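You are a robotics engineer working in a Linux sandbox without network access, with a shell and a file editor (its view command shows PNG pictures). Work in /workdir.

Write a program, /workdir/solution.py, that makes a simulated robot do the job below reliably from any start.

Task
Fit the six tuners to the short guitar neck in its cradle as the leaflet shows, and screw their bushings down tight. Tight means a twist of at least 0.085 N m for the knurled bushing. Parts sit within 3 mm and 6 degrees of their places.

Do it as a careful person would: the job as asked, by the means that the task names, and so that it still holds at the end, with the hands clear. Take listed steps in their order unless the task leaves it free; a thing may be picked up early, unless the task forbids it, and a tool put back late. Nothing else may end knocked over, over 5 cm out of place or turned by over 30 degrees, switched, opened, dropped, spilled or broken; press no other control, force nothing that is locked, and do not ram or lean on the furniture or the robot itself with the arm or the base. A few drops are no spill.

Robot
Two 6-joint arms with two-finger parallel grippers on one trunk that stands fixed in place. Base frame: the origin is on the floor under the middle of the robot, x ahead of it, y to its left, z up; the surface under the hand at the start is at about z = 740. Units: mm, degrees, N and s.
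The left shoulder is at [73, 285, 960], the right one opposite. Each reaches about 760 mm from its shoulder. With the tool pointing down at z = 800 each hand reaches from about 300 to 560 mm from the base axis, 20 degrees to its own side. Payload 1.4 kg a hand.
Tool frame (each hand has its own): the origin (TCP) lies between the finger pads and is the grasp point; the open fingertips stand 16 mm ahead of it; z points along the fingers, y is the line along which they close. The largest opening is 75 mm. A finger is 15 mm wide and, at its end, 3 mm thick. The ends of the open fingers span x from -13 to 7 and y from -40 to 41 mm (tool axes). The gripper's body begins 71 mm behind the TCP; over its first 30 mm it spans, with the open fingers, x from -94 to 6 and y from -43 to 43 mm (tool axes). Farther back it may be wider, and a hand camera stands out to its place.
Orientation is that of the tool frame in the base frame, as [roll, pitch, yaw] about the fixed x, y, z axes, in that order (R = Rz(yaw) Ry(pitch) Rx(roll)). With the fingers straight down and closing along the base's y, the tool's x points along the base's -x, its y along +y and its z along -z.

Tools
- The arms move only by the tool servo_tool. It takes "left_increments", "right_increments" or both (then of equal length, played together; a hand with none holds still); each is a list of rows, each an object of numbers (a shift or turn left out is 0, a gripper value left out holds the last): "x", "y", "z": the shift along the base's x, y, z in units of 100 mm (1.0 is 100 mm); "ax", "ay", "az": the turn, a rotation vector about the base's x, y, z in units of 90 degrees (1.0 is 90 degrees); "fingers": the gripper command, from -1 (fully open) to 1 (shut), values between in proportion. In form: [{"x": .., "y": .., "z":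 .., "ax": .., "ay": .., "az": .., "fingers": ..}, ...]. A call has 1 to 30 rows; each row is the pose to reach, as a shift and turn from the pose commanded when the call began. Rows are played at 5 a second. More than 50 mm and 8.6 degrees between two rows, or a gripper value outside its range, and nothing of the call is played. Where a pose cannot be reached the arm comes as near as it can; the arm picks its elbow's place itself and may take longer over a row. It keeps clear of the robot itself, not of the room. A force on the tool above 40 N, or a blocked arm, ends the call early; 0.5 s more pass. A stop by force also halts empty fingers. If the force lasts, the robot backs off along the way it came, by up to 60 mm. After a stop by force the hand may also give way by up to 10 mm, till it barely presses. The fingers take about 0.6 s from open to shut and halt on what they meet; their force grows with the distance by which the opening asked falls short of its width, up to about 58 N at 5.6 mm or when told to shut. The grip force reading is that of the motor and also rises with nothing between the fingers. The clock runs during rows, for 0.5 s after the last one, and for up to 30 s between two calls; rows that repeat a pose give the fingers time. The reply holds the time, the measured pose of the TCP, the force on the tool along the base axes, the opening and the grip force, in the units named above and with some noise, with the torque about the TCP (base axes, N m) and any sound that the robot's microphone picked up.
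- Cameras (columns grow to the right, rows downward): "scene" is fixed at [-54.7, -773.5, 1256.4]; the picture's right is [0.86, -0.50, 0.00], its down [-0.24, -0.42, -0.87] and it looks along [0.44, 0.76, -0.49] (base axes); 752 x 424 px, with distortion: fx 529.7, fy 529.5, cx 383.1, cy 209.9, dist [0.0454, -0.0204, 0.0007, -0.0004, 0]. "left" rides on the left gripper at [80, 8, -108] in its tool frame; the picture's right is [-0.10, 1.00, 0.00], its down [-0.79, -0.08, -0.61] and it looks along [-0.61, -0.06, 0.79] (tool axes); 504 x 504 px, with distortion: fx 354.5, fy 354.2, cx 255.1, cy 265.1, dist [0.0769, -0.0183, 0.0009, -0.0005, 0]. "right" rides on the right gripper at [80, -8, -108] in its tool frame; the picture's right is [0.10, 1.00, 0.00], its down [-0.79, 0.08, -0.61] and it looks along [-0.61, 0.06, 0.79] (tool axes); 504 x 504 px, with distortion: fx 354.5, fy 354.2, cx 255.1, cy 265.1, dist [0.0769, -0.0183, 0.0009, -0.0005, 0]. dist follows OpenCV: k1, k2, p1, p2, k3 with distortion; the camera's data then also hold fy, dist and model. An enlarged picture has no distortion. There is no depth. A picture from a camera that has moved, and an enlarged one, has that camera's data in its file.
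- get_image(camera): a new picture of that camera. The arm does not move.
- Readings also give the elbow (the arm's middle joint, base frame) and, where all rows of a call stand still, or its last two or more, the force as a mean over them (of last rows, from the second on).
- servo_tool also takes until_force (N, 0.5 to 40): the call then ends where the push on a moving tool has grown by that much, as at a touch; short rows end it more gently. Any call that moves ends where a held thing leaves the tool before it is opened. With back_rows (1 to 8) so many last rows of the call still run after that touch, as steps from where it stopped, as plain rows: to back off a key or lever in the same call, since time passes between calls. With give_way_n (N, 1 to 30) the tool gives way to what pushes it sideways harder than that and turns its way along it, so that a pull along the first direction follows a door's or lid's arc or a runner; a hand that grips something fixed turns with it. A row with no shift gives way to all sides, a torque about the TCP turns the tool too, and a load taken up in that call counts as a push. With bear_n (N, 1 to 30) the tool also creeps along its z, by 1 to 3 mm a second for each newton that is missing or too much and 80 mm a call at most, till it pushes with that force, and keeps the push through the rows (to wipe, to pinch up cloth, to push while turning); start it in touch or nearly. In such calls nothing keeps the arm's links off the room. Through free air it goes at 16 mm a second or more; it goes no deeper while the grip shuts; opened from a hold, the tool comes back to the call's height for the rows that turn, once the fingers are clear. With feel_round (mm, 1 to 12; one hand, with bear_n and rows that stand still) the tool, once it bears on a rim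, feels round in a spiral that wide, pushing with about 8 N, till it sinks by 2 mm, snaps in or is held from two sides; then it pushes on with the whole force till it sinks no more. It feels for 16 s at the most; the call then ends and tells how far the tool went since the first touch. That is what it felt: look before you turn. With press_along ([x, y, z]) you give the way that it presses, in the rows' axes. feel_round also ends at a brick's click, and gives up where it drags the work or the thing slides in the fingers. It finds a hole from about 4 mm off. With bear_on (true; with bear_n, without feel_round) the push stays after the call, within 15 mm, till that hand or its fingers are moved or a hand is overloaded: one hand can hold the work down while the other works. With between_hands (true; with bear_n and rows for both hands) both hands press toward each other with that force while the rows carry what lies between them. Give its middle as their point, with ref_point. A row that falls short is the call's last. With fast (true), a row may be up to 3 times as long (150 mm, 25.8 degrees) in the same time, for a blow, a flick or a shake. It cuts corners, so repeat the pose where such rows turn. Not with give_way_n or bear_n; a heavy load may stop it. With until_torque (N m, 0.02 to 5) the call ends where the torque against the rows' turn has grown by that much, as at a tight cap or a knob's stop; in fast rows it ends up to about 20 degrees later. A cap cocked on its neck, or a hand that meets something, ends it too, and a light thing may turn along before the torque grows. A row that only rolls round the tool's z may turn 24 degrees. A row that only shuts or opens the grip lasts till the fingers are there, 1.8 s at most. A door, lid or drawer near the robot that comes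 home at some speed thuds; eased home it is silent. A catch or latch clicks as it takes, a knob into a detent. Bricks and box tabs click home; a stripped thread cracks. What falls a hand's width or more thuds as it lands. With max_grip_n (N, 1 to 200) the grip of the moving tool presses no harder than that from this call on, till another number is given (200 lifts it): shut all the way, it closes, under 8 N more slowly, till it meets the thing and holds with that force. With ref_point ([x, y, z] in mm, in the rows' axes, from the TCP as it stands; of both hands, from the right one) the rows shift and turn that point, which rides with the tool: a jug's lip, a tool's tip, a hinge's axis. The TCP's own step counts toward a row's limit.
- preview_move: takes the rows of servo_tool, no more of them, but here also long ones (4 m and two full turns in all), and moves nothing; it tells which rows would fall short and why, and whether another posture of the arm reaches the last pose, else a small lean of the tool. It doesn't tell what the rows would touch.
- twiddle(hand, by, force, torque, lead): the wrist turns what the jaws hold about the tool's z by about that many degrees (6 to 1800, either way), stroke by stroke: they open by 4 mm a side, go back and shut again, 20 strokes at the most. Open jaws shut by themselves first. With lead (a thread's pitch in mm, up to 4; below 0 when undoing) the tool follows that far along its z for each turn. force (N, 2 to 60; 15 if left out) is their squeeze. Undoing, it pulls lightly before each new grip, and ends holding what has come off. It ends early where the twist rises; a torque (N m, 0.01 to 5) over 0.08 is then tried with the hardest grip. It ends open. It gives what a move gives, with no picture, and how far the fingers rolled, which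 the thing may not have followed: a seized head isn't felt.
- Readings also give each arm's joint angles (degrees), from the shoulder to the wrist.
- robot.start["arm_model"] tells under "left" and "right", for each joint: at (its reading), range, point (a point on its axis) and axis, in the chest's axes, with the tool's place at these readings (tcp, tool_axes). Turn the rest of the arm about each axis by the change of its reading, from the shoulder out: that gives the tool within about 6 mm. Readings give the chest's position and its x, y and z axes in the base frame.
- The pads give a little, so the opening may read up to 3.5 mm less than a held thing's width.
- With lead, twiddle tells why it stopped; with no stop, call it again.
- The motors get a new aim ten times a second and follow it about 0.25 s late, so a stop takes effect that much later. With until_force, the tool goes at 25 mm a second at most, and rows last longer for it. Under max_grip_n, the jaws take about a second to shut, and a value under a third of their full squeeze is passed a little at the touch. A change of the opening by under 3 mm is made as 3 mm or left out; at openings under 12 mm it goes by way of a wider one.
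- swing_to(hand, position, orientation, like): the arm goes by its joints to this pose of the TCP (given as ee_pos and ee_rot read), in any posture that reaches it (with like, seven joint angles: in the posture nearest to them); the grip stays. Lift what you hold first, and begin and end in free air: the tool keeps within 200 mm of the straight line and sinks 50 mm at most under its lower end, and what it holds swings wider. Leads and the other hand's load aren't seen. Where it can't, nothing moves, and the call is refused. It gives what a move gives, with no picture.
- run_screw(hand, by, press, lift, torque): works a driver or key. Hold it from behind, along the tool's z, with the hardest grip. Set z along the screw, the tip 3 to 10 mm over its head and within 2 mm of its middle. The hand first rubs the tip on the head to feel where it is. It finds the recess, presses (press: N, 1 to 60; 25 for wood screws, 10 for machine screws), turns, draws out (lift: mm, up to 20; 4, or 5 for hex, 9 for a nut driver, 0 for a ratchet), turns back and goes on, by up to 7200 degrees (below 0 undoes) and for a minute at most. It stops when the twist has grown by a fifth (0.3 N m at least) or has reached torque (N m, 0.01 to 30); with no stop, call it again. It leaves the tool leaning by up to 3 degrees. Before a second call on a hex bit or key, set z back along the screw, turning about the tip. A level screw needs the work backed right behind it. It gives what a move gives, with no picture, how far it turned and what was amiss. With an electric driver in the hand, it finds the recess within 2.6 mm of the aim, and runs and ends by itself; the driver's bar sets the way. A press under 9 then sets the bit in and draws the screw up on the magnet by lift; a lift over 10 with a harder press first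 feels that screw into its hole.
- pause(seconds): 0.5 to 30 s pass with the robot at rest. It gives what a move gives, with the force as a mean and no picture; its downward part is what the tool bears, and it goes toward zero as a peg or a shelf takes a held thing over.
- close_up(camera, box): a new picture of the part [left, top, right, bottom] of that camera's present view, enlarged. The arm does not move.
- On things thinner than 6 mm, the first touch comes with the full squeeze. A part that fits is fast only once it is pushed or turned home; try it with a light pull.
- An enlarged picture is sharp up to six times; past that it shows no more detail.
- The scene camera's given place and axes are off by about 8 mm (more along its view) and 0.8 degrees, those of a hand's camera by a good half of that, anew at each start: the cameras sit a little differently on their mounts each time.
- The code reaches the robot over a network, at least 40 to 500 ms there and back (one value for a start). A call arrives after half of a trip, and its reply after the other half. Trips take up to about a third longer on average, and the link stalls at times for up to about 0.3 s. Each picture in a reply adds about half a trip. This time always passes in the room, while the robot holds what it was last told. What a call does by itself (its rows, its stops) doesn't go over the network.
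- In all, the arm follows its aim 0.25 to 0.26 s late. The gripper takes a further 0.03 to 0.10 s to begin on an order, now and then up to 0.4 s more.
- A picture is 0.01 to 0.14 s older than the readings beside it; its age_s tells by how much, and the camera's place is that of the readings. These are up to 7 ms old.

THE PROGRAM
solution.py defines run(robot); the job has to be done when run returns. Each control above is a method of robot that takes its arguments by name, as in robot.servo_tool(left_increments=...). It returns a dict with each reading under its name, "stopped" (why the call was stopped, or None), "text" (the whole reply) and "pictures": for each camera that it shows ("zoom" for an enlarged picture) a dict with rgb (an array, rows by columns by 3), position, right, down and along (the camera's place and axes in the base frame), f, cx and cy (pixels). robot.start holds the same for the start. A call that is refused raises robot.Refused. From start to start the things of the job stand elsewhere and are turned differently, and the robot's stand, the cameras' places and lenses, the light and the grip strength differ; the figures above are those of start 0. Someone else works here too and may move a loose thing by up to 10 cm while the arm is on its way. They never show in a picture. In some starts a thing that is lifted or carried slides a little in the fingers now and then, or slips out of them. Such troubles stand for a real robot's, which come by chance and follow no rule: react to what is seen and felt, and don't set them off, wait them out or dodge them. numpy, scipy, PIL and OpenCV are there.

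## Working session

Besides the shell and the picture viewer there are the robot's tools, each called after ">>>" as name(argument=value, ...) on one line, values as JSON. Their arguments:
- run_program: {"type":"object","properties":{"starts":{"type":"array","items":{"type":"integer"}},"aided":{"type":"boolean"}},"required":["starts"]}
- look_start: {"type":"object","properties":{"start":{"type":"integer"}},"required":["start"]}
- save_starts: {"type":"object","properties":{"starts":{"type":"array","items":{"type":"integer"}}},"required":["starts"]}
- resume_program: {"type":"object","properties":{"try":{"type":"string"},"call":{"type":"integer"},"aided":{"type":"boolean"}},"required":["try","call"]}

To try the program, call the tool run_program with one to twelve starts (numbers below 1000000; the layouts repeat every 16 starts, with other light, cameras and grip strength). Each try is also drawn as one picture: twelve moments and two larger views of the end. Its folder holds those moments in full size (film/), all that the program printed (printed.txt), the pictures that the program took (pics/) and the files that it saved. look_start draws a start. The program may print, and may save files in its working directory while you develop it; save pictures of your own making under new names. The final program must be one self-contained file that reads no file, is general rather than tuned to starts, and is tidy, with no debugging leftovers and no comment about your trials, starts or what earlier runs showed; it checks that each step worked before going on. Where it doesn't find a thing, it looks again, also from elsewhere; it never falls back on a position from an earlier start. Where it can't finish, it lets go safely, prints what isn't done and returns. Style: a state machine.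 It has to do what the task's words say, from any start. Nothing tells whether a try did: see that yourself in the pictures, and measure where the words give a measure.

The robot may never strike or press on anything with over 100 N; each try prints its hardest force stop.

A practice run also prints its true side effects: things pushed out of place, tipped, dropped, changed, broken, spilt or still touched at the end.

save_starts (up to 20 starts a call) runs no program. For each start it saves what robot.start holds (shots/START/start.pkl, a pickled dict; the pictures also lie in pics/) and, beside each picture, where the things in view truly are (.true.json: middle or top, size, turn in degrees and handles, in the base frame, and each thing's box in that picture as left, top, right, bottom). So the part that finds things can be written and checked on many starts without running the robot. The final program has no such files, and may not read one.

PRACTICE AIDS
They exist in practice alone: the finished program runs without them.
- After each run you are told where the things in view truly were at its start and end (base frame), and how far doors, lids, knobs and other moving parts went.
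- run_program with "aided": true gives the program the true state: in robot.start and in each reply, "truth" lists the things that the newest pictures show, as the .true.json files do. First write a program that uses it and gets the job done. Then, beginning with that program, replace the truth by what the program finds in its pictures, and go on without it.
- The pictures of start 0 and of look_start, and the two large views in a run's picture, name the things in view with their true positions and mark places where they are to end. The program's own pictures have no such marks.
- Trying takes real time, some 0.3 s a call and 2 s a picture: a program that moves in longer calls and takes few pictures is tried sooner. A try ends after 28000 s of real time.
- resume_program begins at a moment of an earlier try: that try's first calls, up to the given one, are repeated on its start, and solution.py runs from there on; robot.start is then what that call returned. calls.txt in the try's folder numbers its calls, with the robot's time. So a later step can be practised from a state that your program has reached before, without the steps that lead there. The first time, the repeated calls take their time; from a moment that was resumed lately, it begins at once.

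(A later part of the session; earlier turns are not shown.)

```bash
cd /workdir && cat src/1_geometry.py src/2_arm.py
```

```text
"""Fits six tuners to a short guitar neck in its cradle and screws their bushings tight.

Lengths are in mm, angles in degrees, poses are 4 x 4 matrices in the base frame. The arms are
calibrated against the cradle's blue block, things are located by fitting the edges of their
shapes to the hand cameras' pictures, and a state machine (Job) works through the leaflet.
"""
from collections import namedtuple
from functools import lru_cache

import cv2
import numpy as np
from scipy.optimize import least_squares
from scipy.spatial import ConvexHull
from scipy.spatial.transform import Rotation

X, Y, Z = np.eye(3)
DOWN = np.diag([-1.0, 1.0, -1.0])
TABLE = 740.0


class Trouble(Exception):
    """A step did not work out; the job looks again and goes on from what it finds."""


# ---------------------------------------------------------------- poses

def turn(vector):
    """Rotation matrices for rotation vectors."""
    v = np.radians(np.asarray(vector, float))
    return Rotation.from_rotvec(v.reshape(-1, 3)).as_matrix().reshape(v.shape[:-1] + (3, 3))


def about(axis, degrees):
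    return turn(np.multiply.outer(degrees, axis))


def turn_of(matrix):
    return Rotation.from_matrix(matrix).as_rotvec(degrees=True)


def pose(position=(0, 0, 0), rotation=np.eye(3)):
    position, rotation = np.asarray(position, float), np.asarray(rotation, float)
    out = np.zeros(np.broadcast_shapes(position.shape[:-1], rotation.shape[:-2]) + (4, 4))
    out[..., :3, :3], out[..., :3, 3], out[..., 3, 3] = rotation, position, 1
    return out


def inv(T):
    return np.linalg.inv(T)


def apply(T, points):
    points = np.asarray(points, float)
    if points.ndim == 1:
        return T[..., :3, :3] @ points + T[..., :3, 3]
    return points @ np.swapaxes(T[..., :3, :3], -1, -2) + T[..., None, :3, 3]


def shifted(T, shift):
    return pose(shift) @ T


def raised(T, height):
    return shifted(T, np.multiply.outer(height, Z))


def nudged(T, step):
    return pose(T[..., :3, 3] + step[..., :3], turn(step[..., 3:]) @ T[..., :3, :3])


def gap(A, B):
    """The shift and turn that lead from pose A to pose B."""
    return np.r_[B[:3, 3] - A[:3, 3], turn_of(B[:3, :3] @ A[:3, :3].T)]


def length(v):
    return np.linalg.norm(v, axis=-1)


def unit(v):
    return v / np.maximum(length(v), 1e-9)[..., None]


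def angle(a, b):
    return np.degrees(np.arccos(np.clip((unit(a) * unit(b)).sum(-1), -1, 1)))


def bearing(v):
    return np.degrees(np.arctan2(v[..., 1], v[..., 0]))


def tilt(T):
    return angle(T[..., :3, 2], Z)


def hand(yaw=0, lean=0, roll=0):
    """The tool's rotation: fingers down, leaning forward about the line along which they close."""
    return about(Z, yaw) @ about(Y, -np.asarray(lean)) @ about(X, roll) @ DOWN


def combinations(*values):
    """One flat array for each list of values, holding every combination."""
    return [column.ravel() for column in np.meshgrid(*values, indexing="ij")]


def grid(reach, step, axes=(X, Y)):
    counts = np.round(np.broadcast_to(reach, len(axes)) / step)
    return np.transpose(combinations(*[np.arange(-n, n + 1) * step for n in counts])) @ np.array(axes)


# ---------------------------------------------------------------- arms

ARM_BASE = {"left": np.array([60.0, 300.0, 960.0]), "right": np.array([60.0, -300.0, 960.0])}
JOINT_LOW = np.array([-148, -88, 20, -88, -88, -118.0])
JOINT_HIGH = np.array([148, 118, 175, 88, 88, 118.0])
WRIST_TO_TCP = np.array([44, 0, 166.3])
FRICTION_LAG = np.array([0.12, 0.33, 0.28, 0.7, 0.48, 0.65])
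BACKLASH = 0.09
OPEN = 75.0
# Likely size of an arm's errors: joint offsets, sag per N m, shift of the arm, shift and turn of its camera.
ERROR_SPREAD = np.r_[2, 2.5, 2.5, 4, 3, 3, 0.1, 0.4, 0.6, 3, 4, 1, 15, 15, 15, 4, 4, 4, 0.6, 0.6, 0.6]


def chain(side, q):
    """Joint origins, joint axes and tool pose for joint angles q."""
    q = np.asarray(q, float)
    R1 = about(Z, q[..., 0])
    R2 = R1 @ about(Y, q[..., 1])
    R3 = R2 @ about(Y, q[..., 2] - 90)
    R4 = R3 @ about(Y, q[..., 3] - 90)
    R5 = R4 @ about(X, -q[..., 4])
    R6 = R5 @ about(Z, -q[..., 5]) @ DOWN
    shoulder = ARM_BASE[side] + R1 @ [20, 0, 0]
    elbow = shoulder + R2 @ [0, 0, 264]
    knuckle = elbow + R3 @ [245, 0, 60]
    wrist = knuckle + R4 @ [0, 0, -74]
    origins = np.stack([np.broadcast_to(ARM_BASE[side], wrist.shape), shoulder, elbow, knuckle, wrist, wrist], -2)
    axes = np.stack([R1[..., 2], R1[..., 1], R1[..., 1], R1[..., 1], -R4[..., 0], -R5[..., 2]], -2)
    return origins, axes, pose(wrist + R6 @ WRIST_TO_TCP, R6)


def forward(side, q):
    return chain(side, q)[2]


def inverse(side, T):
    """Joint angles for tool poses; where the arm is too short, its elbow comes out straight."""
    R = T[..., :3, :3]
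    wrist = T[..., :3, 3] - R @ WRIST_TO_TCP - ARM_BASE[side]
    q1 = bearing(wrist)
    M = about(Z, -q1) @ R @ DOWN
    pitch = np.arctan2(M[..., 0, 2], M[..., 2, 2])
    u = np.hypot(wrist[..., 0], wrist[..., 1]) - 20 + 74 * np.sin(pitch)
    v = wrist[..., 2] + 74 * np.cos(pitch)
    forearm = np.hypot(245, 60)
    bend = np.arccos(np.clip((u * u + v * v - 264 ** 2 - forearm ** 2) / (2 * 264 * forearm), -1, 1))
    q2 = np.arctan2(u, v) - np.arctan2(forearm * np.sin(bend), 264 + forearm * np.cos(bend))
    q3 = bend + np.arctan2(60, 245)
    q5, q6 = np.arcsin(np.clip(M[..., 1, 2], -1, 1)), -np.arctan2(M[..., 1, 0], M[..., 1, 1])
    return np.stack([q1, *np.degrees([q2, q3, pitch + np.pi - q2 - q3, q5, q6])], -1)


def gravity(side, q):
    """Torque of the arm's own weight on each joint, N m."""
    origins, axes, tool = chain(side, q)
    links = (origins[..., 1:4, :] + origins[..., 2:5, :]) / 2
    wrist_and_hand = origins[..., 4:, :] + np.array([[20], [80]]) * tool[..., None, :3, 2]
    weights = np.triu(np.ones((6, 5)), -1) * np.array([1.4, 1.0, 0.45, 0.4, 0.6]) * 9.81e-3
    levers = weights @ np.concatenate([links, wrist_and_hand], -2) - weights.sum(1)[:, None] * origins
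    return (np.cross(levers, -Z) * axes).sum(-1)


def camera_pose(picture):
    u, _, v = np.linalg.svd(np.transpose([picture["right"], picture["down"], picture["along"]]))
    return pose(picture["position"], u @ v)


class Arm:
    """One arm's readings, and the errors that lie between them and where the tool really is."""

    def __init__(self, side, start):
        self.side = side
        self.errors, self.slack, self.lag = np.zeros(len(ERROR_SPREAD)), np.zeros(6), FRICTION_LAG.copy()
        self.lens = {key: start["pictures"][side][key] for key in ("f", "cx", "cy", "dist")}
        self.given_mount = inv(self.read_pose(start)) @ camera_pose(start["pictures"][side])
        self.q = inverse(side, self.read_pose(start))
        self.aim = self.q.copy()
        self.note(start)
        self.goal = self.tool()
        self.load = np.zeros((0, 3))

    def read_pose(self, reply):
        rotation = Rotation.from_euler("xyz", reply[self.side + "_ee_rot"], degrees=True)
        return pose(reply[self.side + "_ee_pos"], rotation.as_matrix())

    def note(self, reply):
        self.note_pose(self.read_pose(reply))
        self.width = reply[self.side + "_gripper_width"]
        self.force = np.array(reply.get(self.side + "_mean force", reply[self.side + "_wrist_force"]))
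        self.torque = np.array(reply[self.side + "_wrist_torque"])

    def note_pose(self, T):
        q = inverse(self.side, T)
        self.slack = np.clip(self.slack + (q - self.q) / 0.15, -1, 1)
        self.q = q

    def bent(self, q):
        return self.errors[:6] + self.errors[6:12] * gravity(self.side, q)

    def tool_at(self, q, slack=0):
        return shifted(forward(self.side, q + self.bent(q) - BACKLASH * slack), self.errors[12:15])

    def tool(self):
        return self.tool_at(self.q, self.slack)

    def mount(self):
        return nudged(self.given_mount, self.errors[15:])

    def joints(self, T):
        """The joint readings at which the tool really has the given poses."""
        q = inverse(self.side, shifted(T, -self.errors[12:15]))
        straight = q[..., 2] < JOINT_LOW[2]
        q = q - self.bent(q - self.bent(q))
        q[..., 2] = np.where(straight, 0, q[..., 2])
        return q

    def margin(self, T):
        """How far the joints stay from their limits at the given poses; below zero where out of reach."""
        q = self.joints(T)
        return np.minimum(q - JOINT_LOW, JOINT_HIGH - q).min(-1)
```

```bash
cd /workdir && cat src/3_vision.py
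```

```text
# ---------------------------------------------------------------- shapes in pictures

# Colours by which a solid stands out from what lies behind its outline.
BRIGHT, BLUE, WARM = unit(np.array([[1, 1, 1], [0, 0, 1], [1, 0, -1.0]]))
COLD = unit(np.array([-1, -0.3, 0.3]))
ANY = np.zeros(3)


def box(low, high):
    return np.transpose(combinations(*zip(low, high))).astype(float)


def lathe(*rings, sides=24):
    """Corners of a solid turned round z, from (radius, height) rings."""
    a = np.arange(sides) * 2 * np.pi / sides
    return np.vstack([np.c_[r * np.cos(a), r * np.sin(a), np.full(sides, z)] for r, z in rings])


def slab(outline, *levels):
    """Corners of a flat solid, from its outline and (inset, height) levels."""
    outline = np.array(outline, float)
    middle, half = (outline.max(0) + outline.min(0)) / 2, np.ptp(outline, axis=0) / 2
    return np.vstack([np.c_[middle + (outline - middle) * (1 - inset / half), np.full(len(outline), z)]
                      for inset, z in levels])


def rounded(low, high, radius):
    a = np.radians([0, 30, 60, 90])
    arc = radius * (np.c_[np.cos(a), np.sin(a)] - 1)
    return np.vstack([arc * sign + np.where(sign > 0, high, low) for sign in box((-1, -1), (1, 1))])


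def edge(a, b, n1, n2, colour, sharp, spacing):
    """Samples along the edge from a to b between two faces with the normals n1 and n2."""
    size = length(b - a)
    count = max(1, round(size / spacing))
    points = a + np.outer((np.arange(count) + 0.5) / count, b - a)
    return np.c_[points, np.tile(np.r_[(b - a) / size, n1, n2, colour, sharp, size / count / spacing], (count, 1))]


def rim(centre, radius, up, colour):
    """Edge samples round the mouth of a hole."""
    corners = lathe((radius, 0))
    return [edge(centre + a, centre + b, up * Z, -unit(a + b), colour, True, 1.0)
            for a, b in zip(corners, np.roll(corners, 1, 0))]


class Shape:
    """Convex solids, each given as (corners, colour), with samples along their edges.

    The edges of a solid whose colour is None are not looked for; marks are further edges."""

    def __init__(self, solids, spacing=1.0, marks=(), matte=True):
        self.matte = matte
        self.solids = [corners for corners, _ in solids]
        self.corners = np.vstack(self.solids)
        self.planes, rows = [], [np.zeros((0, 17))]
        for corners, colour in solids:
            hull = ConvexHull(corners)
            self.planes.append(np.unique(hull.equations.round(6), axis=0))
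            for face, k in np.ndindex(hull.neighbors.shape):
                other = hull.neighbors[face, k]
                n1, n2 = hull.equations[[face, other], :3]
                if colour is not None and face < other and n1 @ n2 < 0.99999:
                    a, b = hull.points[np.delete(hull.simplices[face], k)]
                    rows.append(edge(a, b, n1, n2, colour, n1 @ n2 < 0.84, spacing))
        rows = np.vstack(rows)
        aside = 0.1 * (rows[:, 6:9] - rows[:, 9:12])
        flush = np.maximum(self.depth(rows[:, :3] + aside), self.depth(rows[:, :3] - aside)) > 0.05
        rows = np.vstack([rows[~flush], *marks])
        self.point, self.along, self.n1, self.n2, self.colour = np.split(rows[:, :15], 5, axis=1)
        self.sharp, self.weight = rows[:, 15] > 0, rows[:, 16]

    def depth(self, points):
        """How far points lie inside the shape; below zero outside it."""
        return np.max([-(points @ planes[:, :3].T + planes[:, 3]).max(-1) for planes in self.planes], axis=0)

    def hides(self, points, eye, grown=-0.05):
        hidden = np.zeros(len(points), bool)
        for planes in self.planes:
            here = points @ planes[:, :3].T + planes[:, 3] - grown
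            there = planes[:, :3] @ eye + planes[:, 3] - grown
            cross = here / np.where(here == there, 1e-9, here - there)
            enter, leave = np.where(here > 0, cross, 0).max(1), np.where(there > 0, cross, 1).min(1)
            hidden |= (enter < leave) & ~((here > 0) & (there > 0)).any(1)
        return hidden


class View:
    """An undistorted picture from a hand's camera. Screens are the things that stand in its way."""

    def __init__(self, picture, arm):
        self.rgb = picture["rgb"]
        self.f, self.centre = picture["f"], np.array([picture["cx"], picture["cy"]])
        self.size = np.array(self.rgb.shape[1::-1])
        self.image = cv2.GaussianBlur(np.sqrt(self.rgb.astype(np.float32)), (0, 0), 0.8)
        self.arm, self.q, self.slack, self.width = arm, arm.q, arm.slack, arm.width
        self.locate()

    def locate(self):
        self.tool = self.arm.tool_at(self.q, self.slack)
        self.camera = self.tool @ self.arm.mount()
        self.eye = self.camera[:3, 3]
        self.screens = [(gripper(self.width), self.tool)]

    def project(self, points):
        c = (points - self.eye) @ self.camera[:3, :3]
        return self.centre + self.f * c[..., :2] / np.maximum(c[..., 2:], 1)

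    def rays(self, pixels):
        flat = (pixels - self.centre) / self.f
        return unit(np.concatenate([flat, np.ones_like(flat[..., :1])], -1) @ self.camera[:3, :3].T)

    def at_height(self, pixels, z):
        rays = self.rays(pixels)
        return self.eye + rays * (z - self.eye[2]) / np.minimum(rays[..., 2:], -1e-3)

    def scale(self, point):
        """Pixels per millimetre at a point."""
        return self.f / np.maximum((point - self.eye) @ self.camera[:3, 2], 1)

    def shows(self, points, grown=0.8):
        pixels = self.project(points)
        seen = ((pixels > 4) & (pixels < self.size - 4)).all(-1)
        for shape, T in self.screens:
            back = inv(T)
            seen[seen] = ~shape.hides(apply(back, points[seen]), apply(back, self.eye), grown)
        return seen

    def edges(self, shape, T):
        """The visible edge samples of a shape: indices, pixels, normals and the colour step along them."""
        eye = apply(inv(T), self.eye)
        sight = unit(eye - shape.point)
        f1, f2 = (shape.n1 * sight).sum(1), (shape.n2 * sight).sum(1)
        outline = (f1 > 0) != (f2 > 0)
        index = np.flatnonzero(outline | shape.sharp & (f1 > 0.1) & (f2 > 0.1))
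        index = index[~shape.hides(shape.point[index], eye)]
        index = index[self.shows(apply(T, shape.point[index]))]
        point, n1, n2, outline = shape.point[index], shape.n1[index], shape.n2[index], outline[index, None]
        pixels = self.project(apply(T, point))
        normal = unit(self.project(apply(T, point + 0.1 * shape.along[index])) - pixels)[:, ::-1] * [1, -1]
        outward = self.project(apply(T, point + 0.1 * np.where(outline, n1 + n2, n2 - n1))) - pixels
        normal *= np.where((normal * outward).sum(1) < 0, -1, 1)[:, None]
        rise = (n2 - n1) @ T[2, :3]
        shading = np.sign(rise) * (np.abs(rise) > 0.5) * shape.colour[index].any(1) * shape.matte
        return index, pixels, normal, np.where(outline, -shape.colour[index], np.outer(shading, BRIGHT))

    def sample(self, pixels):
        pixels = pixels.astype(np.float32)
        return cv2.remap(self.image, pixels[..., 0], pixels[..., 1], cv2.INTER_LINEAR, borderMode=cv2.BORDER_REPLICATE)

    def seek(self, pixels, normal, colour, reach):
        """The offset along each normal at which the expected colour step is found, and its strength."""
        step = max(reach / 12, 0.5)
        half = max(1, round(1.2 / step))
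        count = np.ceil(reach / step) + half + 1
        t = np.arange(-count, count + 1) * step
        line = pixels[:, None] + t[:, None] * normal[:, None]
        along = normal[:, None, ::-1] * [1, -1]
        profile = sum(self.sample(line + k * along) for k in (-2, 0, 2)) / 3
        power, t = step_strength(profile[:, 2 * half:] - profile[:, :-2 * half], colour), t[half + 1:-half - 1]
        a, b, c = power[:, :-2], power[:, 1:-1], power[:, 2:]
        merit = np.where((b >= a) & (b >= c), b * np.exp(-(t / reach) ** 2), 0)
        pick = np.arange(len(pixels)), merit.argmax(1)
        offset = t[pick[1]] + step / 2 * (a - c)[pick] / np.minimum((a - 2 * b + c)[pick], -1e-6)
        return offset, np.where(merit[pick] > 0, b[pick], 0)

    def support(self, shape, T, shifts, slack):
        """For each shift of a pose, how much of the shape's edges the picture bears out, and of how much."""
        index, pixels, normal, colour = self.edges(shape, T)
        if len(index) == 0:
            return np.zeros(len(shifts)), 0.0
        middle = apply(T, shape.point[index].mean(0))
        spots = pixels[:, None] + (self.project(middle + shifts) - self.project(middle))
        across = normal[:, None] * max(slack * self.scale(middle), 1.0)
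        power = step_strength(self.sample(spots + across) - self.sample(spots - across), colour)
        weight = shape.weight[index] * np.where(colour.any(1), 1, 0.6)
        return weight @ np.tanh(power / 0.8), weight.sum()


def step_strength(change, colour):
    return np.where(colour.any(1)[:, None], np.einsum("nsc,nc->ns", change, colour), length(change) - 0.2)


def support(shape, T, views, shifts=np.zeros((1, 3)), slack=0.35):
    """The share of a shape's edges that the views bear out, for each shift of its pose."""
    found, sought = zip(*[view.support(shape, T, shifts, slack) for view in views])
    return np.sum(found, axis=0) / (sum(sought) + 5)


def search(shape, poses, views, shifts, slack=0.35):
    """Each pose under the shift that suits the views best, the best supported first."""
    scores = np.array([support(shape, T, views, shifts, slack) for T in poses])
    return [shifted(poses[i], shifts[scores[i].argmax()]) for i in np.argsort(-scores.max(1))]


Fit = namedtuple("Fit", "pose support certainty")


def fit(shape, T, views, spread, reaches, prior=None, axes=np.eye(3)):
    """Moves pose T till the shape's edges lie on those in the views.

    spread tells how far it may lie from the prior, as shifts along and turns about the given axes;
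    reaches are the widths within which the edges are sought, round by round."""
    prior = T if prior is None else prior
    stiffness = np.kron(np.eye(2), axes.T) / np.reshape(spread, (6, 1))
    stiffness = stiffness.T @ stiffness
    for reach in reaches:
        slopes, misses, trust = [np.zeros((0, 6))], [np.zeros(0)], [np.zeros(0)]
        for view in views:
            index, pixels, normal, colour = view.edges(shape, T)
            if len(index):
                scale = view.scale(T[:3, 3])
                offset, strength = view.seek(pixels, normal, colour, max(reach * scale, 1.2))
                moves = view.project(apply(nudged(T, 0.01 * np.eye(6)), shape.point[index])) - pixels
                slopes.append((moves * normal).sum(2).T / 0.01 / scale)
                misses.append(offset / scale)
                trust.append(np.clip(strength / 0.8, 0, 1) ** 2 * shape.weight[index] * np.where(colour.any(1), 1, 0.4))
        J, miss, trust = np.vstack(slopes), np.concatenate(misses), np.concatenate(trust)
        step = np.zeros(6)
        for _ in range(4):
            w = trust / (reach ** 2 + 9 * (miss - J @ step) ** 2)
            certainty = J.T * w @ J
            step = np.linalg.solve(certainty + stiffness, J.T * w @ miss + stiffness @ gap(T, prior))
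        T = nudged(T, step)
    return Fit(T, support(shape, T, views)[0], certainty)
```

```bash
cd /workdir && cat dev/mot.py dev/xp.py dev/shapes.py
```

```text
import numpy as np, cv2
from scipy.optimize import least_squares
from scipy.spatial.transform import Rotation

X, Y, Z = np.eye(3)
DOWN = np.diag([-1.0, 1.0, -1.0])

def turn(vector):
    """Rotation matrices for rotation vectors in degrees."""
    v = np.radians(np.asarray(vector, float))
    return Rotation.from_rotvec(v.reshape(-1, 3)).as_matrix().reshape(v.shape[:-1] + (3, 3))

def about(axis, degrees):
    return turn(np.multiply.outer(degrees, axis))

def turn_of(matrix):
    return Rotation.from_matrix(matrix).as_rotvec(degrees=True)

def pose(position=(0, 0, 0), rotation=np.eye(3)):
    position, rotation = np.asarray(position, float), np.asarray(rotation, float)
    out = np.zeros(np.broadcast_shapes(position.shape[:-1], rotation.shape[:-2]) + (4, 4))
    out[..., :3, :3], out[..., :3, 3], out[..., 3, 3] = rotation, position, 1
    return out

def inv(T):
    return np.linalg.inv(T)

def apply(T, points):
    return np.asarray(points, float) @ T[:3, :3].T + T[:3, 3]

def shifted(T, shift):
    return pose(shift) @ T

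def nudged(T, step):
    return pose(T[..., :3, 3] + step[..., :3], turn(step[..., 3:]) @ T[..., :3, :3])

def gap(A, B):
    """The shift and turn that lead from pose A to pose B."""
    return np.r_[B[:3, 3] - A[:3, 3], turn_of(B[:3, :3] @ A[:3, :3].T)]

def unit(v):
    return v / np.maximum(np.linalg.norm(v, axis=-1, keepdims=True), 1e-9)

ARM_BASE = {"left": np.array([60.0, 300.0, 960.0]), "right": np.array([60.0, -300.0, 960.0])}
JOINT_LOW = np.array([-148, -88, 24, -88, -88, -118.0])
JOINT_HIGH = np.array([148, 118, 175, 88, 88, 118.0])
WRIST_TO_TCP = np.array([44, 0, 166.3])
FRICTION_LAG = np.array([0.15, 0.3, 0.3, 0.5, 0.42, 0.55])

def chain(side, q):
    """Joint origins, joint axes and tool pose for joint angles q (any leading shape)."""
    q = np.asarray(q, float)
    R1 = about(Z, q[..., 0])
    R2 = R1 @ about(Y, q[..., 1])
    R3 = R2 @ about(Y, q[..., 2] - 90)
    R4 = R3 @ about(Y, q[..., 3] - 90)
    R5 = R4 @ about(X, -q[..., 4])
    R6 = R5 @ about(Z, -q[..., 5]) @ DOWN
    shoulder = ARM_BASE[side] + R1 @ [20, 0, 0]
    elbow = shoulder + R2 @ [0, 0, 264]
    knuckle = elbow + R3 @ [245, 0, 60]
    wrist = knuckle + R4 @ [0, 0, -74]
    origins = np.stack([0 * shoulder + ARM_BASE[side], shoulder, elbow, knuckle, wrist, wrist], -2)
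    axes = np.stack([R1[..., 2], R1[..., 1], R1[..., 1], R1[..., 1], -R4[..., 0], -R5[..., 2]], -2)
    return origins, axes, pose(wrist + R6 @ WRIST_TO_TCP, R6)

def forward(side, q):
    return chain(side, q)[2]

def inverse(side, T):
    """Joint angles for tool poses; NaN where the arm is too short."""
    R = T[..., :3, :3]
    wrist = T[..., :3, 3] - R @ WRIST_TO_TCP - ARM_BASE[side]
    q1 = np.degrees(np.arctan2(wrist[..., 1], wrist[..., 0]))
    M = about(Z, -q1) @ R @ DOWN
    pitch = np.arctan2(M[..., 0, 2], M[..., 2, 2])
    u = np.hypot(wrist[..., 0], wrist[..., 1]) - 20 + 74 * np.sin(pitch)
    v = wrist[..., 2] + 74 * np.cos(pitch)
    forearm = np.hypot(245, 60)
    cosine = (u * u + v * v - 264 ** 2 - forearm ** 2) / (2 * 264 * forearm)
    bend = np.arccos(np.where(np.abs(cosine) <= 1, cosine, np.nan))
    q2 = np.arctan2(u, v) - np.arctan2(forearm * np.sin(bend), 264 + forearm * np.cos(bend))
    q3 = bend + np.arctan2(60, 245)
    rest = [q2, q3, pitch + np.pi - q2 - q3, np.arcsin(np.clip(M[..., 1, 2], -1, 1)), -np.arctan2(M[..., 1, 0], M[..., 1, 1])]
    return np.stack([q1, *np.degrees(rest)], -1)

def gravity(side, q):
    """Torque of the arm's own weight on each joint, N m."""
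    origins, axes, tool = chain(side, q)
    middles = (origins[..., 1:4, :] + origins[..., 2:5, :]) / 2
    hand = origins[..., 4:, :] + np.array([[20], [80]]) * tool[..., None, :3, 2]
    centres = np.concatenate([middles, hand], -2)
    weights = np.triu(np.ones((6, 5)), -1) * np.array([1.4, 1.0, 0.45, 0.4, 0.6]) * 9.81e-3
    levers = weights @ centres - weights.sum(1)[:, None] * origins
    return (np.cross(levers, -Z) * axes).sum(-1)

def subdivided(side, start, aims, pace):
    """Joint aims with rows put in wherever one step would be longer than a row may be."""
    rows = []
    for a, b in zip([start, *aims], aims):
        step = gap(forward(side, a), forward(side, b))
        count = int(max(np.linalg.norm(step[:3]) / 47, np.linalg.norm(step[3:]) / 8.3) / pace) + 1
        rows.extend(np.linspace(a, b, count + 1)[1:])
    return np.array(rows)

class Arm:
    def __init__(self, side, start):
        self.side = side
        self.offset, self.sag, self.shift = np.zeros(6), np.zeros(6), np.zeros(3)
        self.slack = np.zeros(6)
        self.q = inverse(side, self.read_pose(start))
        self.aim = self.q.copy()
        self.lag = FRICTION_LAG.copy()
        self.note(start)

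    def read_pose(self, reply):
        return pose(reply[self.side + "_ee_pos"], Rotation.from_euler("xyz", reply[self.side + "_ee_rot"], degrees=True).as_matrix())

    def note(self, reply):
        q = inverse(self.side, self.read_pose(reply))
        self.slack = np.clip(self.slack + (q - self.q) / 0.15, -1, 1)
        self.q = q
        self.width = reply[self.side + "_gripper_width"]
        self.force = np.array(reply.get(self.side + "_mean force", reply[self.side + "_wrist_force"]))
        self.torque = np.array(reply[self.side + "_wrist_torque"])

    def error(self, q):
        return self.offset + self.sag * gravity(self.side, np.nan_to_num(q))

    def tool(self):
        return shifted(forward(self.side, self.q + self.error(self.q) - 0.09 * self.slack), self.shift)

    def joints(self, T):
        q = inverse(self.side, shifted(T, -self.shift))
        return q - self.error(q - self.error(q))

    def margin(self, T):
        q = self.joints(T)
        return np.nan_to_num(np.minimum(q - JOINT_LOW, JOINT_HIGH - q).min(-1), nan=-99)

class Mover:
    def __init__(self, robot):
        self.robot = robot
        self.arms = {side: Arm(side, robot.start) for side in ("left", "right")}
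        self.last = robot.start

    def call(self, name, **arguments):
        reply = getattr(self.robot, name)(**arguments)
        if "left_ee_pos" in reply:
            self.last = reply
            for arm in self.arms.values():
                arm.note(reply)
        return reply

    def play(self, arm, aims, fingers=None, **options):
        origin = forward(arm.side, arm.aim)
        rows = []
        for i, T in enumerate(forward(arm.side, aims)):
            row = dict(zip(("x", "y", "z", "ax", "ay", "az"), (gap(origin, T) / [100, 100, 100, 90, 90, 90]).tolist()))
            if fingers is not None:
                row["fingers"] = float(1 - np.broadcast_to(fingers, len(aims))[i] / 37.5)
            rows.append(row)
        reply = self.call("servo_tool", **{arm.side + "_increments": rows}, **options)
        if "out of reach" in reply["text"] and not reply["stopped"]:
            reply["stopped"] = "out of reach"
            print(reply["text"].split("out of reach")[1].split("\n")[0])
        arm.aim = arm.q.copy() if reply["stopped"] else aims[-1]
        return reply

    def follow(self, arm, path, hold=1, fingers=None, free=True, **options):
        path = np.vstack([arm.q, path])
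        assert np.all((path > JOINT_LOW - [0,0,8,0,0,0]) & (path < JOINT_HIGH+.5)), path
        heading, aims = np.zeros(6), []
        for a, b in zip(path, path[1:]):
            heading = np.clip(heading + (b - a) / 0.4, -1, 1)
            aims.append(b + (arm.lag + 0.09) * heading)
        aims = subdivided(arm.side, arm.aim, aims + aims[-1:] * hold, 3 if options.get("fast") else 1)
        for first in range(0, len(aims), 30):
            reply = self.play(arm, aims[first:first + 30], fingers, **options)
            if reply["stopped"]:
                return reply
        if free:
            surprise = arm.aim - arm.q - arm.lag * heading
            arm.lag = arm.lag + 0.1 * surprise * heading
            arm.aim = arm.aim - 0.3 * surprise
        return reply

    def line(self, arm, T, step=20, angle=5, **options):
        start = shifted(forward(arm.side, arm.q + arm.error(arm.q)), arm.shift)
        d = gap(start, T)
        n = int(max(np.linalg.norm(d[:3]) / step, np.linalg.norm(d[3:]) / angle)) + 1
        return self.follow(arm, arm.joints(nudged(start, np.outer(np.arange(1, n + 1) / n, d))), **options)

    def swing(self, arm, T, step=35, angle=6.5, **options):
        q = arm.joints(T)
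        fine = np.linspace(arm.q, q, 201)
        tools = forward(arm.side, fine)
        cost = np.maximum(np.linalg.norm(np.diff(tools[:, :3, 3], axis=0), axis=1) / step,
                          np.linalg.norm(turn_of(tools[1:, :3, :3] @ tools[:-1, :3, :3].transpose(0, 2, 1)), axis=1) / angle)
        run = np.r_[0, np.cumsum(cost)]
        share = np.interp(np.linspace(0, run[-1], int(run[-1]) + 2)[1:], run, np.linspace(0, 1, 201))
        return self.follow(arm, arm.q + np.outer(share, q - arm.q), **options)

    def grip(self, arm, width, rows=3, **options):
        return self.play(arm, np.array([arm.aim] * rows), width, **options)

    def sync(self, arm, T=None):
        q = arm.q if T is None else arm.joints(T)
        N = forward(arm.side, q)
        self.call("swing_to", hand=arm.side, position=N[:3, 3].tolist(), orientation=Rotation.from_matrix(N[:3, :3]).as_euler("xyz", degrees=True).tolist())
        arm.aim = q.copy()

def hand(position, yaw=0, lean=0, side=0):
    return pose(position, about(Z, yaw) @ about(Y, -np.asarray(lean)) @ about(X, side) @ DOWN)
from shapes import *
import pickle,time
np.set_printoptions(precision=2,suppress=True,linewidth=190)
class XM(Mover):
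    def __init__(s,robot):
        s.log=[]; s.n=0; s.truth={}
        super().__init__(robot)
        y=np.load('/workdir/tmp/y_right.npy'); a=s.arms['right']; a.offset=y[:6]; a.sag=y[6:12]; a.shift=y[24:27]; a.dm=y[12:18]
        a=s.arms['left']; a.offset=np.array([0.41,-1.04,0.72,6.29,0.53,1.91]); a.sag=np.array([0,0.08,-0.31,2.24,3.9,0]); a.shift=np.array([21.5,1.5,-5.9]); a.dm=np.array([-1,-3.2,5.2,-0.63,0.24,0.07])
        s.R,s.L=s.arms['right'],s.arms['left']
        s.rec('start',{},robot.start)
    def rec(s,name,kw,r):
        d={k:v for k,v in r.items() if k!='pictures'}
        d['pics']={c:{a:b for a,b in p.items() if a!='rgb'} for c,p in r['pictures'].items()}
        s.log.append(dict(n=s.n,name=name,kw=kw,r=d,tool={h:a.tool() for h,a in s.arms.items()},q={h:a.q for h,a in s.arms.items()},aim={h:a.aim for h,a in s.arms.items()},t=time.time()))
    def call(s,name,**kw):
        r=super().call(name,**kw); s.n+=1; s.rec(name,kw,r)
        first=r['text'].split('clock')[0].strip()
        if 'left_ee_pos' in r and (r['stopped'] or first): print('  ',s.n,name,'stopped',r['stopped'],'|',first)
        if 'sound' in r['text']: print('  ',[l for l in r['text'].split('\n') if 'sound' in l])
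        return r
    def save(s): pickle.dump(s.log,open('log.pkl','wb'))
    def show(s,a,T,tag=''):
        print(s.n,tag,'t',s.last['clock'],'p',a.tool()[:3,3],'err',gap(T,a.tool()),'F',a.force,'M',a.torque,'w',a.width,s.last[a.side+'_grip_force'])
    def zoom(s,a,target,size):
        sg=1 if a.side=='left' else -1
        C=a.tool()@pose(np.array([80,8*sg,-108.])+a.dm[:3],np.array([[-0.10*sg,1,0],[-0.79,-0.08*sg,-0.61],[-0.61,-0.06*sg,0.79]]).T)
        c=apply(inv(C),target); u=np.array([255,265])+354*c[:2]/c[2]; w=max(354*size/c[2]/2,42); u=np.clip(u,w,504-w)
        return s.call('close_up',camera=a.side,box=[int(u[0]-w),int(u[1]-w),int(u[0]+w),int(u[1]+w)])
    def near(s,r,name,p,d=40):
        return [(t['centre'],t['yaw'],t['tilt']) for t in r.get('truth',[]) if name in t['name'] and np.linalg.norm(np.array(t['centre'])-p)<d]
    def steps(m,a,Ts,last,g=.6,hold=1,**kw):
        e=gap(last,a.tool())*g
        lead=a.aim-a.joints(nudged(last,e))
        return m.play(a,a.joints(np.array(Ts+Ts[-1:]*hold))+lead,**kw)
    def view(s,a,target,size,tag=None):
        r=s.zoom(a,target,size); p=r['pictures']['zoom']
        M=inv(a.read_pose(s.last))@pose(p['position'],np.array([p['right'],p['down'],p['along']]).T)
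        u,_,w=np.linalg.svd(M[:3,:3]); M[:3,:3]=u@w
        v=View(p,a.tool()@nudged(M,a.dm),[(Shape(finger_solids(a.width)),a.tool(),1.0)]); v.truth=r.get('truth',[]); v.tool=a.tool()
        return v
    def draw(s,v,items):
        cv2.imwrite('ov_%03d.png'%s.n,overlay(v,items))
from vis import *
BUTTON=mirrored([(24,4.5),(26.5,8),(32,9.5),(37,8),(39,3.5)])
def tuner(h=11,bev=1.0,rad=3,ct=17,cr=4.5,ch=1.6,bz=5.5,bt=3,bb=1.2,bi=1.3,B=BUTTON):
    shaft=lathe((2,13),(2,25),sides=12)[:,[2,0,1]]+[0,0,bz]
    return Shape([(slab(rounded((-9,-9),(13,9),rad),(bev,0),(0,bev),(0,h-bev),(bev,h)),ANY),
     (lathe((cr,h),(cr,ct),(3,ct+ch)),ANY),(lathe((3,ct+ch),(3,38.6),(2,40)),ANY),(shaft,ANY),
     (slab(B,(bi,bz-bt),(0,bz-bt+bb),(0,bz+bt-bb),(bi,bz+bt)),BLUE)],spacing=1.0)
def finger_solids(width,tx=5.6,t0=2.74,t1=7.5,zk=-10.6,t2=23.9,zr=-50,i1=0.95,i2=5.1,xb=-6):
    out=[]
    tip=np.vstack([box((xb,0,16),(tx,t0,16)),box((xb-(16-zk),i1,zk),(tx,t1,zk))])
    root=np.vstack([box((xb-(16-zk),i1,zk),(tx,t1,zk)),box((-72,i2,zr),(tx,t2,zr))])
    for s in(-1,1):
        for c in(tip,root): out.append(((c+[0,width/2,0])*[1,s,1],-BRIGHT))
    return out

COLD=unit(np.array([-1,0,0.2]))
def block(hw=40.85,hl=61.8,H=18.2,pw=9.55,xi=14.43,xo=37.5,dep=6,lip=3.95,pitch=42):
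    cuts=[-hl,-pitch-pw,-pitch+pw,-pw,pw,pitch-pw,pitch+pw,hl]
    c=-unit(np.array([1,0.3,-.3]))
    S=[box((-xi,-hl,-H),(xi,hl,0)),box((-hw,-hl,-H),(hw,hl,-dep))]+[box((-hw,a,-H),(hw,b,0)) for a,b in zip(cuts[::2],cuts[1::2])]+[box((s*xo,-hl,-H),(s*hw,hl,-lip)) for s in(-1,1)]
    return Shape([(x,c) for x in S],spacing=2.5)
def head(hr=5.1,hx=24,hy=42,hw=37.4,T=13.1):
    """frame: origin on top between the middle holes, +y toward the heel"""
    outline=[(12,-80.6),(32,-73.6),(hw,-64),(hw,55.5),(34,65.5),(25,73.5),(-25,73.5),(-34,65.5),(-hw,55.5),(-hw,-56),(-35,-66),(-14,-77.4)]
    marks=[m for x in(-hx,hx) for y in(-hy,0,hy) for m in rim(np.array([x,y,0]),hr,1)]
    return Shape([(slab(outline,(0,0),(0,-T)),WARM),(box((-22,60,-T),(22,81,0)),None)],spacing=3,marks=marks)
def bushing(R=6.7,h=12,st=5,sr=3.8,br=3.15,fl=0.3):
    marks=rim(np.array([0,0,h]),br,1,ANY)+rim(np.array([0,0,0]),br,-1,ANY)
    return Shape([(lathe((R+fl,st),(R,h)),-BLUE),(lathe((sr,0),(sr,st)),-BLUE)],spacing=1.0,marks=marks,matte=False)
def post():
    return Shape([(lathe((3,26),(3,38.6),(2,40)),ANY)],spacing=.7,crease=30)
```

```bash
cd /workdir && cat dev/sfit.py dev/rv.py dev/layouts.py dev/mont.py solution.py; tail -40 dev/vis.py; python3 dev/layouts.py | head -120
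```

```text
from t1 import *
from scipy.spatial import cKDTree
def shapefit(make,par,items,reaches,psig,fixed=(),keep=None):
    """items: list of [view,T,spread,key,prior]; make(par,key)->Shape. Joint GN on shape params, poses refit each round."""
    names=[k for k in par if k not in fixed]; par=dict(par)
    for reach in reaches:
        keys=set(i[3] for i in items); S0={k:make(par,k) for k in keys}
        Sp={n:{k:make({**par,n:par[n]+.05},k) for k in keys} for n in names}
        H=np.eye(len(names))/psig**2; g=np.zeros(len(names)); allm=[]
        for it in items:
            vs,T,spread,key,prior=it; Js=[];ms=[];ws=[]
            for v,kk in (vs if isinstance(vs,list) else [(vs,key)]):
                if kk not in S0:
                    S0[kk]=make(par,kk)
                    for n in names: Sp[n][kk]=make({**par,n:par[n]+.05},kk)
                S=S0[kk]; idx,px,nn,col=v.edges(S,T); sc=v.scale(T[:3,3])
                if keep is not None:
                    k=keep(S.point[idx]); idx,px,nn,col=idx[k],px[k],nn[k],col[k]
                if not len(idx): continue
                off,st=v.seek(px,nn,col,max(reach*sc,1.2))
                J=[]
                for n in names:
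                    _,p2,n2,_=v.edges(Sp[n][kk],T); d,j=cKDTree(np.c_[p2,n2*sc*2]).query(np.c_[px,nn*sc*2]); r=((p2[j]-px)*n2[j]).sum(1)/sc/.05; J.append(np.where(np.abs(r)<2,r,0))
                for e in np.eye(6): J.append(((v.project(apply(nudged(T,.01*e),S.point[idx]))-px)*nn).sum(1)/.01/sc)
                Js.append(np.array(J).T); ms.append(off/sc); ws.append(np.clip(st/.8,0,1)**2*S.length[idx]*np.where(col.any(1),1,.4)/(1+(off/sc/reach*3)**2)/reach**2)
            J,m,w=np.vstack(Js),np.concatenate(ms),np.concatenate(ws); allm.append(np.abs(m[w>np.median(w)*.1]))
            A=J.T*w@J; b=J.T*w@m; n=len(names); W=np.diag(1/np.array(spread,float)**2); A[n:,n:]+=W; b[n:]+=W@gap(T,prior)
            K=np.linalg.inv(A[n:,n:]); H+=A[:n,:n]-A[:n,n:]@K@A[n:,:n]; g+=b[:n]-A[:n,n:]@K@b[n:]; it.append((K,A[n:,:n],b[n:]))
        d=np.linalg.solve(H,g)
        for it in items:
            K,A,b=it.pop(); it[1]=nudged(it[1],K@(b-A@d))
        for n,x in zip(names,d): par[n]+=x
        print(reach,'med %.3f'%np.median(np.concatenate(allm)),{k:round(v,2) for k,v in par.items()},flush=True)
    return par
def undist(d):
    im=cv2.imread(d['f'])[...,::-1]; c=dict(d['c'])
    if 'zoom' not in d['name']:
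        K=np.array([[d['K'][0],0,d['K'][2]],[0,d['K'][1],d['K'][3]],[0,0,1]]); K2=K.copy(); K2[1,1]=K[0,0]; im=cv2.undistort(np.ascontiguousarray(im),K,d['dist'],None,K2)
    c['rgb']=im; return c
from xp import *
import glob,os
from mont import mont
DM={'right':np.load('/workdir/tmp/y_right.npy')[12:18],'left':np.array([-1,-3.2,5.2,-0.63,0.24,0.07])}
def views(run):
    L=pickle.load(open(run+'/log.pkl','rb')); fs=sorted(glob.glob(run+'/pics/*zoom.png'),key=lambda f:int(os.path.basename(f).split('_')[0])); out=[]; last=None
    E=[]
    for e in L:
        if 'left_ee_pos' in e['r']: last=e['r']
        if e['name']=='close_up': E.append((e,last))
    for (e,last),f in zip(E,fs[-len(E):]):
        h=e['kw']['camera']; p=dict(e['r']['pics']['zoom'],rgb=cv2.imread(f)[...,::-1])
        rp=pose(last[h+'_ee_pos'],Rotation.from_euler('xyz',last[h+'_ee_rot'],degrees=True).as_matrix())
        M=inv(rp)@pose(p['position'],np.array([p['right'],p['down'],p['along']]).T); u,_,w=np.linalg.svd(M[:3,:3]); M[:3,:3]=u@w
        v=View(p,e['tool'][h]@nudged(M,DM[h]),[(Shape(finger_solids(last[h+'_gripper_width'])),e['tool'][h],1.0)]); v.tool=e['tool'][h]; v.truth=e['r'].get('truth',[]); v.n=e['n']; v.name=os.path.basename(f); v.last=last; out.append(v)
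    return out
import json,glob,numpy as np
def layout(n):
    out=[]
    for k in range(n,64,16):
      for f in sorted(glob.glob(f'/workdir/shots/{k}/pics/*.true.json')):
        for t in json.load(open(f))['things']:
            c=t.get('centre',t.get('middle',t.get('top')))
            if not any(o['name']==t['name'] and np.linalg.norm(np.subtract(o['c'],c))<2 for o in out): out.append(dict(t,c=c))
    return out
if __name__=='__main__':
    for n in range(16):
        L=layout(n); f=lambda k:' '.join('(%d,%d,%d|%s%s)'%(*t['c'],int(t.get('yaw',0)),(',t%d'%t['tilt']) if t.get('tilt') else '') for t in L if k in t['name'])
        print(n,'C',f('cradle'),'N',f('guitar neck'),'B',f('tuner board'),'L',f('tuner leaflet'),'\n   T',f('sealed'),'\n   U',f('bushing'))
import sys,cv2,numpy as np,os
def mont(ims,cols,out='/workdir/tmp/a.png',scale=1.0,labels=None):
    ims=[cv2.imread(i) if isinstance(i,str) else i for i in ims]
    H=max(i.shape[0] for i in ims); W=max(i.shape[1] for i in ims)
    o=[]
    for k,i in enumerate(ims):
        if i.ndim==2: i=cv2.cvtColor(i,cv2.COLOR_GRAY2BGR)
        c=np.zeros((H,W,3),np.uint8); c[:i.shape[0],:i.shape[1]]=i
        if scale!=1: c=cv2.resize(c,None,fx=scale,fy=scale,interpolation=cv2.INTER_AREA if scale<1 else cv2.INTER_CUBIC)
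        if labels: cv2.putText(c,str(labels[k]),(3,14),0,0.45,(0,0,255),1,cv2.LINE_AA)
        o.append(c)
    while len(o)%cols: o.append(np.zeros_like(o[0]))
    cv2.imwrite(out,np.vstack([np.hstack(o[i:i+cols]) for i in range(0,len(o),cols)]))
if __name__=='__main__':
    fs=sys.argv[3:]; mont(fs,int(sys.argv[1]),scale=float(sys.argv[2]),labels=[os.path.basename(f)[:-4] for f in fs])
import sys,os,time
sys.path.insert(0,'/workdir/dev')
from xp import *
def run(robot):
    m=XM(robot); a=m.R; l=m.L
    for x in(a,l): x.lag=np.array([0.1,0.35,0.27,0.8,0.5,0.7])
    tr=lambda v,p,d=30:[(t['centre'],t['yaw'],t['tilt']) for t in v if np.linalg.norm(np.array(t['centre'])-p)<d or 'cradle' in t['name']]
    P=np.array([340.,-106.,788.8])
    at=lambda z,yaw:hand(P+np.multiply.outer(z+16+0*np.asarray(yaw),Z),yaw)
    def look(tag,T):
        r=m.zoom(a,P+[0,0,6],45); print(m.n,tag,'err',gap(T,a.tool())[[0,1,2,5]],'lag6 %.2f'%(a.aim-a.q)[5],'F',a.force,a.torque,a.width,m.last['right_grip_force'],tr(r['truth'],P))
    m.sync(a); ya=136.8; z=3.5; m.line(a,at(z,ya+2),hold=2); m.grip(a,0,4,max_grip_n=200)
    for d in [0,15,30,40,46,52,56,60,64,68,72,76,80,84,88,92,96,100,106,112,120]:
        q=a.joints(at(z,ya-d)); h=np.array([0,0,0,0,0,.7]); r=m.play(a,subdivided('right',a.aim,[q+h,q+h],1)); look(d,at(z,ya-d))
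        if r['stopped']: break
    m.save()

def search(shape, poses, views, shifts, slack=0.35):
    """The best supported of the given poses under any of the shifts, and its support."""
    scores = np.array([np.mean([view.support(shape, T, shifts, slack)[0] for view in views], axis=0) for T in poses])
    i, k = np.unravel_index(scores.argmax(), scores.shape)
    return shifted(poses[i], shifts[k]), scores[i, k]

def overlay(view,items,scale=1):
    im=cv2.resize(np.ascontiguousarray(view.rgb[...,::-1]),None,fx=scale,fy=scale,interpolation=cv2.INTER_CUBIC)
    for shape,T in items:
        idx,px,n,col=view.edges(shape,T)
        for p,c in zip(px,col): cv2.circle(im,tuple(((p+.5)*scale*16-8).astype(int)),14,(0,0,255) if c.any() else (0,255,0),-1,cv2.LINE_AA,4)
    return im

def fit(shape, T, views, spread, reaches, prior=None, axes=np.eye(3)):
    """Moves pose T till the shape's edges lie on those in the views. spread is how far it may lie from
    the prior (mm and degrees, along the given axes); reaches are the search widths in mm."""
    prior = T if prior is None else prior
    weight = np.kron(np.eye(2), axes.T) / np.reshape(spread, (6, 1))
    for reach in reaches:
        rows, misses, trust = [np.zeros((0, 6))], [np.zeros(0)], [np.zeros(0)]
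        for view in views:
            index, pixels, normal, colour = view.edges(shape, T)
            if len(index) == 0:
                continue
            scale = view.scale(T[:3, 3])
            offset, strength = view.seek(pixels, normal, colour, max(reach * scale, 1.2))
            points = shape.point[index]
            moves = [view.project(apply(nudged(T, 0.01 * e), points)) - pixels for e in np.eye(6)]
            rows.append((np.array(moves) * normal).sum(2).T / 0.01 / scale)
            misses.append(offset / scale)
            trust.append(np.clip(strength / 0.8, 0, 1) ** 2 * shape.length[index] * np.where(colour.any(1), 1, 0.4))
        J, miss, trust = np.vstack(rows), np.concatenate(misses), np.concatenate(trust)
        step, sigma = np.zeros(6), reach / 3
        for _ in range(4):
            w = trust / (1 + ((miss - J @ step) / sigma) ** 2) / (3 * sigma) ** 2
            info = J.T * w @ J
            step = np.linalg.solve(info + weight.T @ weight, J.T * w @ miss + weight.T @ weight @ gap(T, prior))
        T = nudged(T, step)
    return T, info
0 C (317,120,765|-90) N (472,124,753|-88) B (357,-285,749|-90) L (663,-21,873|-93) 
   T (332,-445,760|-9) (625,-275,760|-54) (337,-310,769|180) (397,-320,769|-163) (207,-170,760|-8) (526,-226,760|-2) 
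   U (215,-1,746|-2) (347,-204,746|155) (331,-257,755|-41) (396,-188,746|-160) (525,-289,746|-42) (178,-236,746|95)
1 C (317,220,765|-90) N (478,216,753|-91) B (357,-185,749|-90) L  
   T (272,-192,769|171) (189,12,760|29) (337,-210,769|180) (398,-228,769|106) (287,-312,760|85) (499,-135,760|16) 
   U (204,-252,746|-144) (465,-302,746|110) (340,-163,755|-79) (423,-161,755|-30) (393,-74,746|38) (521,-220,746|137)
2 C (417,270,765|-90) N (571,246,753|-90) B  L  
   T (328,1,760|-58) (499,8,760|18) (430,-171,769|-51) (477,-160,769|-180) (434,-239,760|115) (628,-175,760|150) 
   U (480,-290,746|42) (531,-143,755|155) (447,-100,755|-135) (483,-77,755|-129) (526,-80,755|157) (620,-96,746|-178)
3 C (317,220,765|-90) N (459,227,753|-91) B (357,-185,749|-90) L  
   T (196,-18,760|94) (355,-365,760|50) (337,-210,769|180) (377,-210,769|180) (239,-285,760|-14) (518,-203,760|48) 
   U (183,-213,746|-38) (588,-266,746|62) (353,-103,746|69) (388,-73,746|-33) (391,-112,746|27) (524,-108,746|-66)
4 C (317,220,765|-90) N (473,210,753|-95) B (357,-185,749|-90) L (706,94,873|-100) 
   T (298,-286,749|47,t90) (199,-193,760|-3) (337,-210,769|-180) (377,-210,769|-180) (348,-293,760|38) (442,-146,769|128) 
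   U (241,76,746|135) (603,-213,746|156) (337,-149,755|90) (368,-110,746|100) (368,-152,755|-157) (532,-130,746|79)
5 C (417,270,765|-90) N (569,258,753|-84) B  L  
   T (393,-269,760|-50) (300,1,760|115) (437,-160,769|-180) (477,-160,769|-180) (376,-171,769|-81) (602,-109,762|-141,t23) 
   U (315,229,746|96) (708,-85,746|16) (465,-50,746|-29) (428,-106,755|-134) (504,-96,755|169) (614,-162,746|-65)
6 C (417,320,765|-90) N (529,351,753|-89) B  L  
   T (380,-188,760|0) (501,-220,760|-54) (437,-110,769|-180) (477,-110,769|-180) (292,-34,760|164) (579,-97,769|-4) 
   U (314,131,746|90) (623,30,746|-147) (525,14,746|43) (477,-49,755|90) (517,-49,755|90) (607,-25,746|-175,t180)
7 C (317,170,765|-90) N (472,176,753|-92) B (357,-235,749|-90) L  
   T (454,-398,760|-105) (227,-181,764|-40,t10) (316,-268,769|39) (377,-260,769|180) (395,-355,760|180) (471,-258,769|93) 
   U (580,-339,746|-162) (197,-245,746|-14) (337,-199,755|90) (377,-199,755|90) (410,-240,755|-99) (506,-212,746|-178,t180)
8 C (367,270,765|-90) N (523,279,753|-96) B  L  
   T (238,-4,760|7) (350,-266,760|27) (387,-160,769|180) (424,-161,769|1) (543,-242,760|177) (573,-101,760|-137) 
   U (292,38,746|-161) (234,-142,746|26) (408,-56,746|122) (459,-107,755|142) (378,-108,755|-79) (506,-56,746|-77)
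9 C (367,220,765|-90) N (491,256,753|-93) B (407,-185,749|-90) L  
   T (683,-214,760|-46) (359,-314,760|-124) (387,-210,769|180) (455,-199,769|-76) (243,-233,760|-97) (570,-195,760|55) 
   U (580,-85,746|118) (569,-5,746|122) (446,-137,755|-135) (455,-87,746|-87) (423,-97,746|-135) (492,-138,755|-21)
10 C (317,270,765|-90) N (469,261,753|-90) B (357,-135,749|-90) L  
   T (284,-257,760|161) (432,-309,760|85) (337,-160,769|-180) (377,-160,769|-180) (542,31,760|-166) (496,-64,760|88) 
   U (226,-34,746|10) (437,-203,747|73,t92) (332,-46,747|-126,t90) (399,-47,746|79) (408,-128,755|175) (513,-125,746|8)
11 C (417,120,765|-90) N (573,121,753|-90) B (457,-285,749|-90) L  
   T (586,-416,760|-143) (307,-165,760|-109) (437,-310,769|180) (477,-310,769|180) (431,-426,760|-79) (591,-323,763|165,t8) 
   U (450,-466,746|153) (315,-101,746|-145) (424,-218,747|-58,t90) (477,-249,755|90) (517,-249,755|90) (613,-221,746|170)
12 C (317,270,765|-90) N (468,258,753|-91) B (357,-135,749|-90) L  
   T (191,66,760|-4) (258,-263,760|-10) (323,-185,769|-156) (377,-160,769|-180) (529,-237,760|111) (513,-88,760|36) 
   U (180,-117,746|-30) (357,-52,746|-89) (400,-34,746|159) (370,-107,755|136) (457,-99,755|90)
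13 C (417,170,765|-90) N (566,180,753|-97) B (457,-235,749|-90) L  
   T (367,-169,769|37) (708,-308,760|125) (437,-260,769|180) (498,-284,769|72) (328,-80,760|35) (631,-204,760|-63) 
   U (759,-302,746|-97) (293,-283,746|-34) (492,-236,755|-32) (456,-154,746|-42) (517,-144,746|-85) (606,-253,746|-61)
14 C (417,120,765|-90) N (602,124,753|-92) B (457,-285,749|-90) L  
   T (291,-230,760|-25) (461,-450,760|-71) (437,-310,769|180) (477,-310,769|180) (716,-376,760|-59) (557,-310,769|180) 
   U (527,-135,746|-127) (388,-396,746|-159) (437,-249,755|90) (466,-209,746|-150) (510,-197,746|-87) (608,-308,746|-103)
15 C (367,170,765|-90) N (482,205,753|-90) B (407,-235,749|-90) L  
   T (240,-220,760|-91) (691,-235,760|57) (387,-260,769|-180) (427,-260,769|-180) (252,-78,760|13) (507,-260,769|-180) 
   U (503,-315,746|136) (255,-179,746|-153) (387,-199,755|90) (477,-198,755|-99) (449,-124,746|-171) (569,-165,746|155)
```

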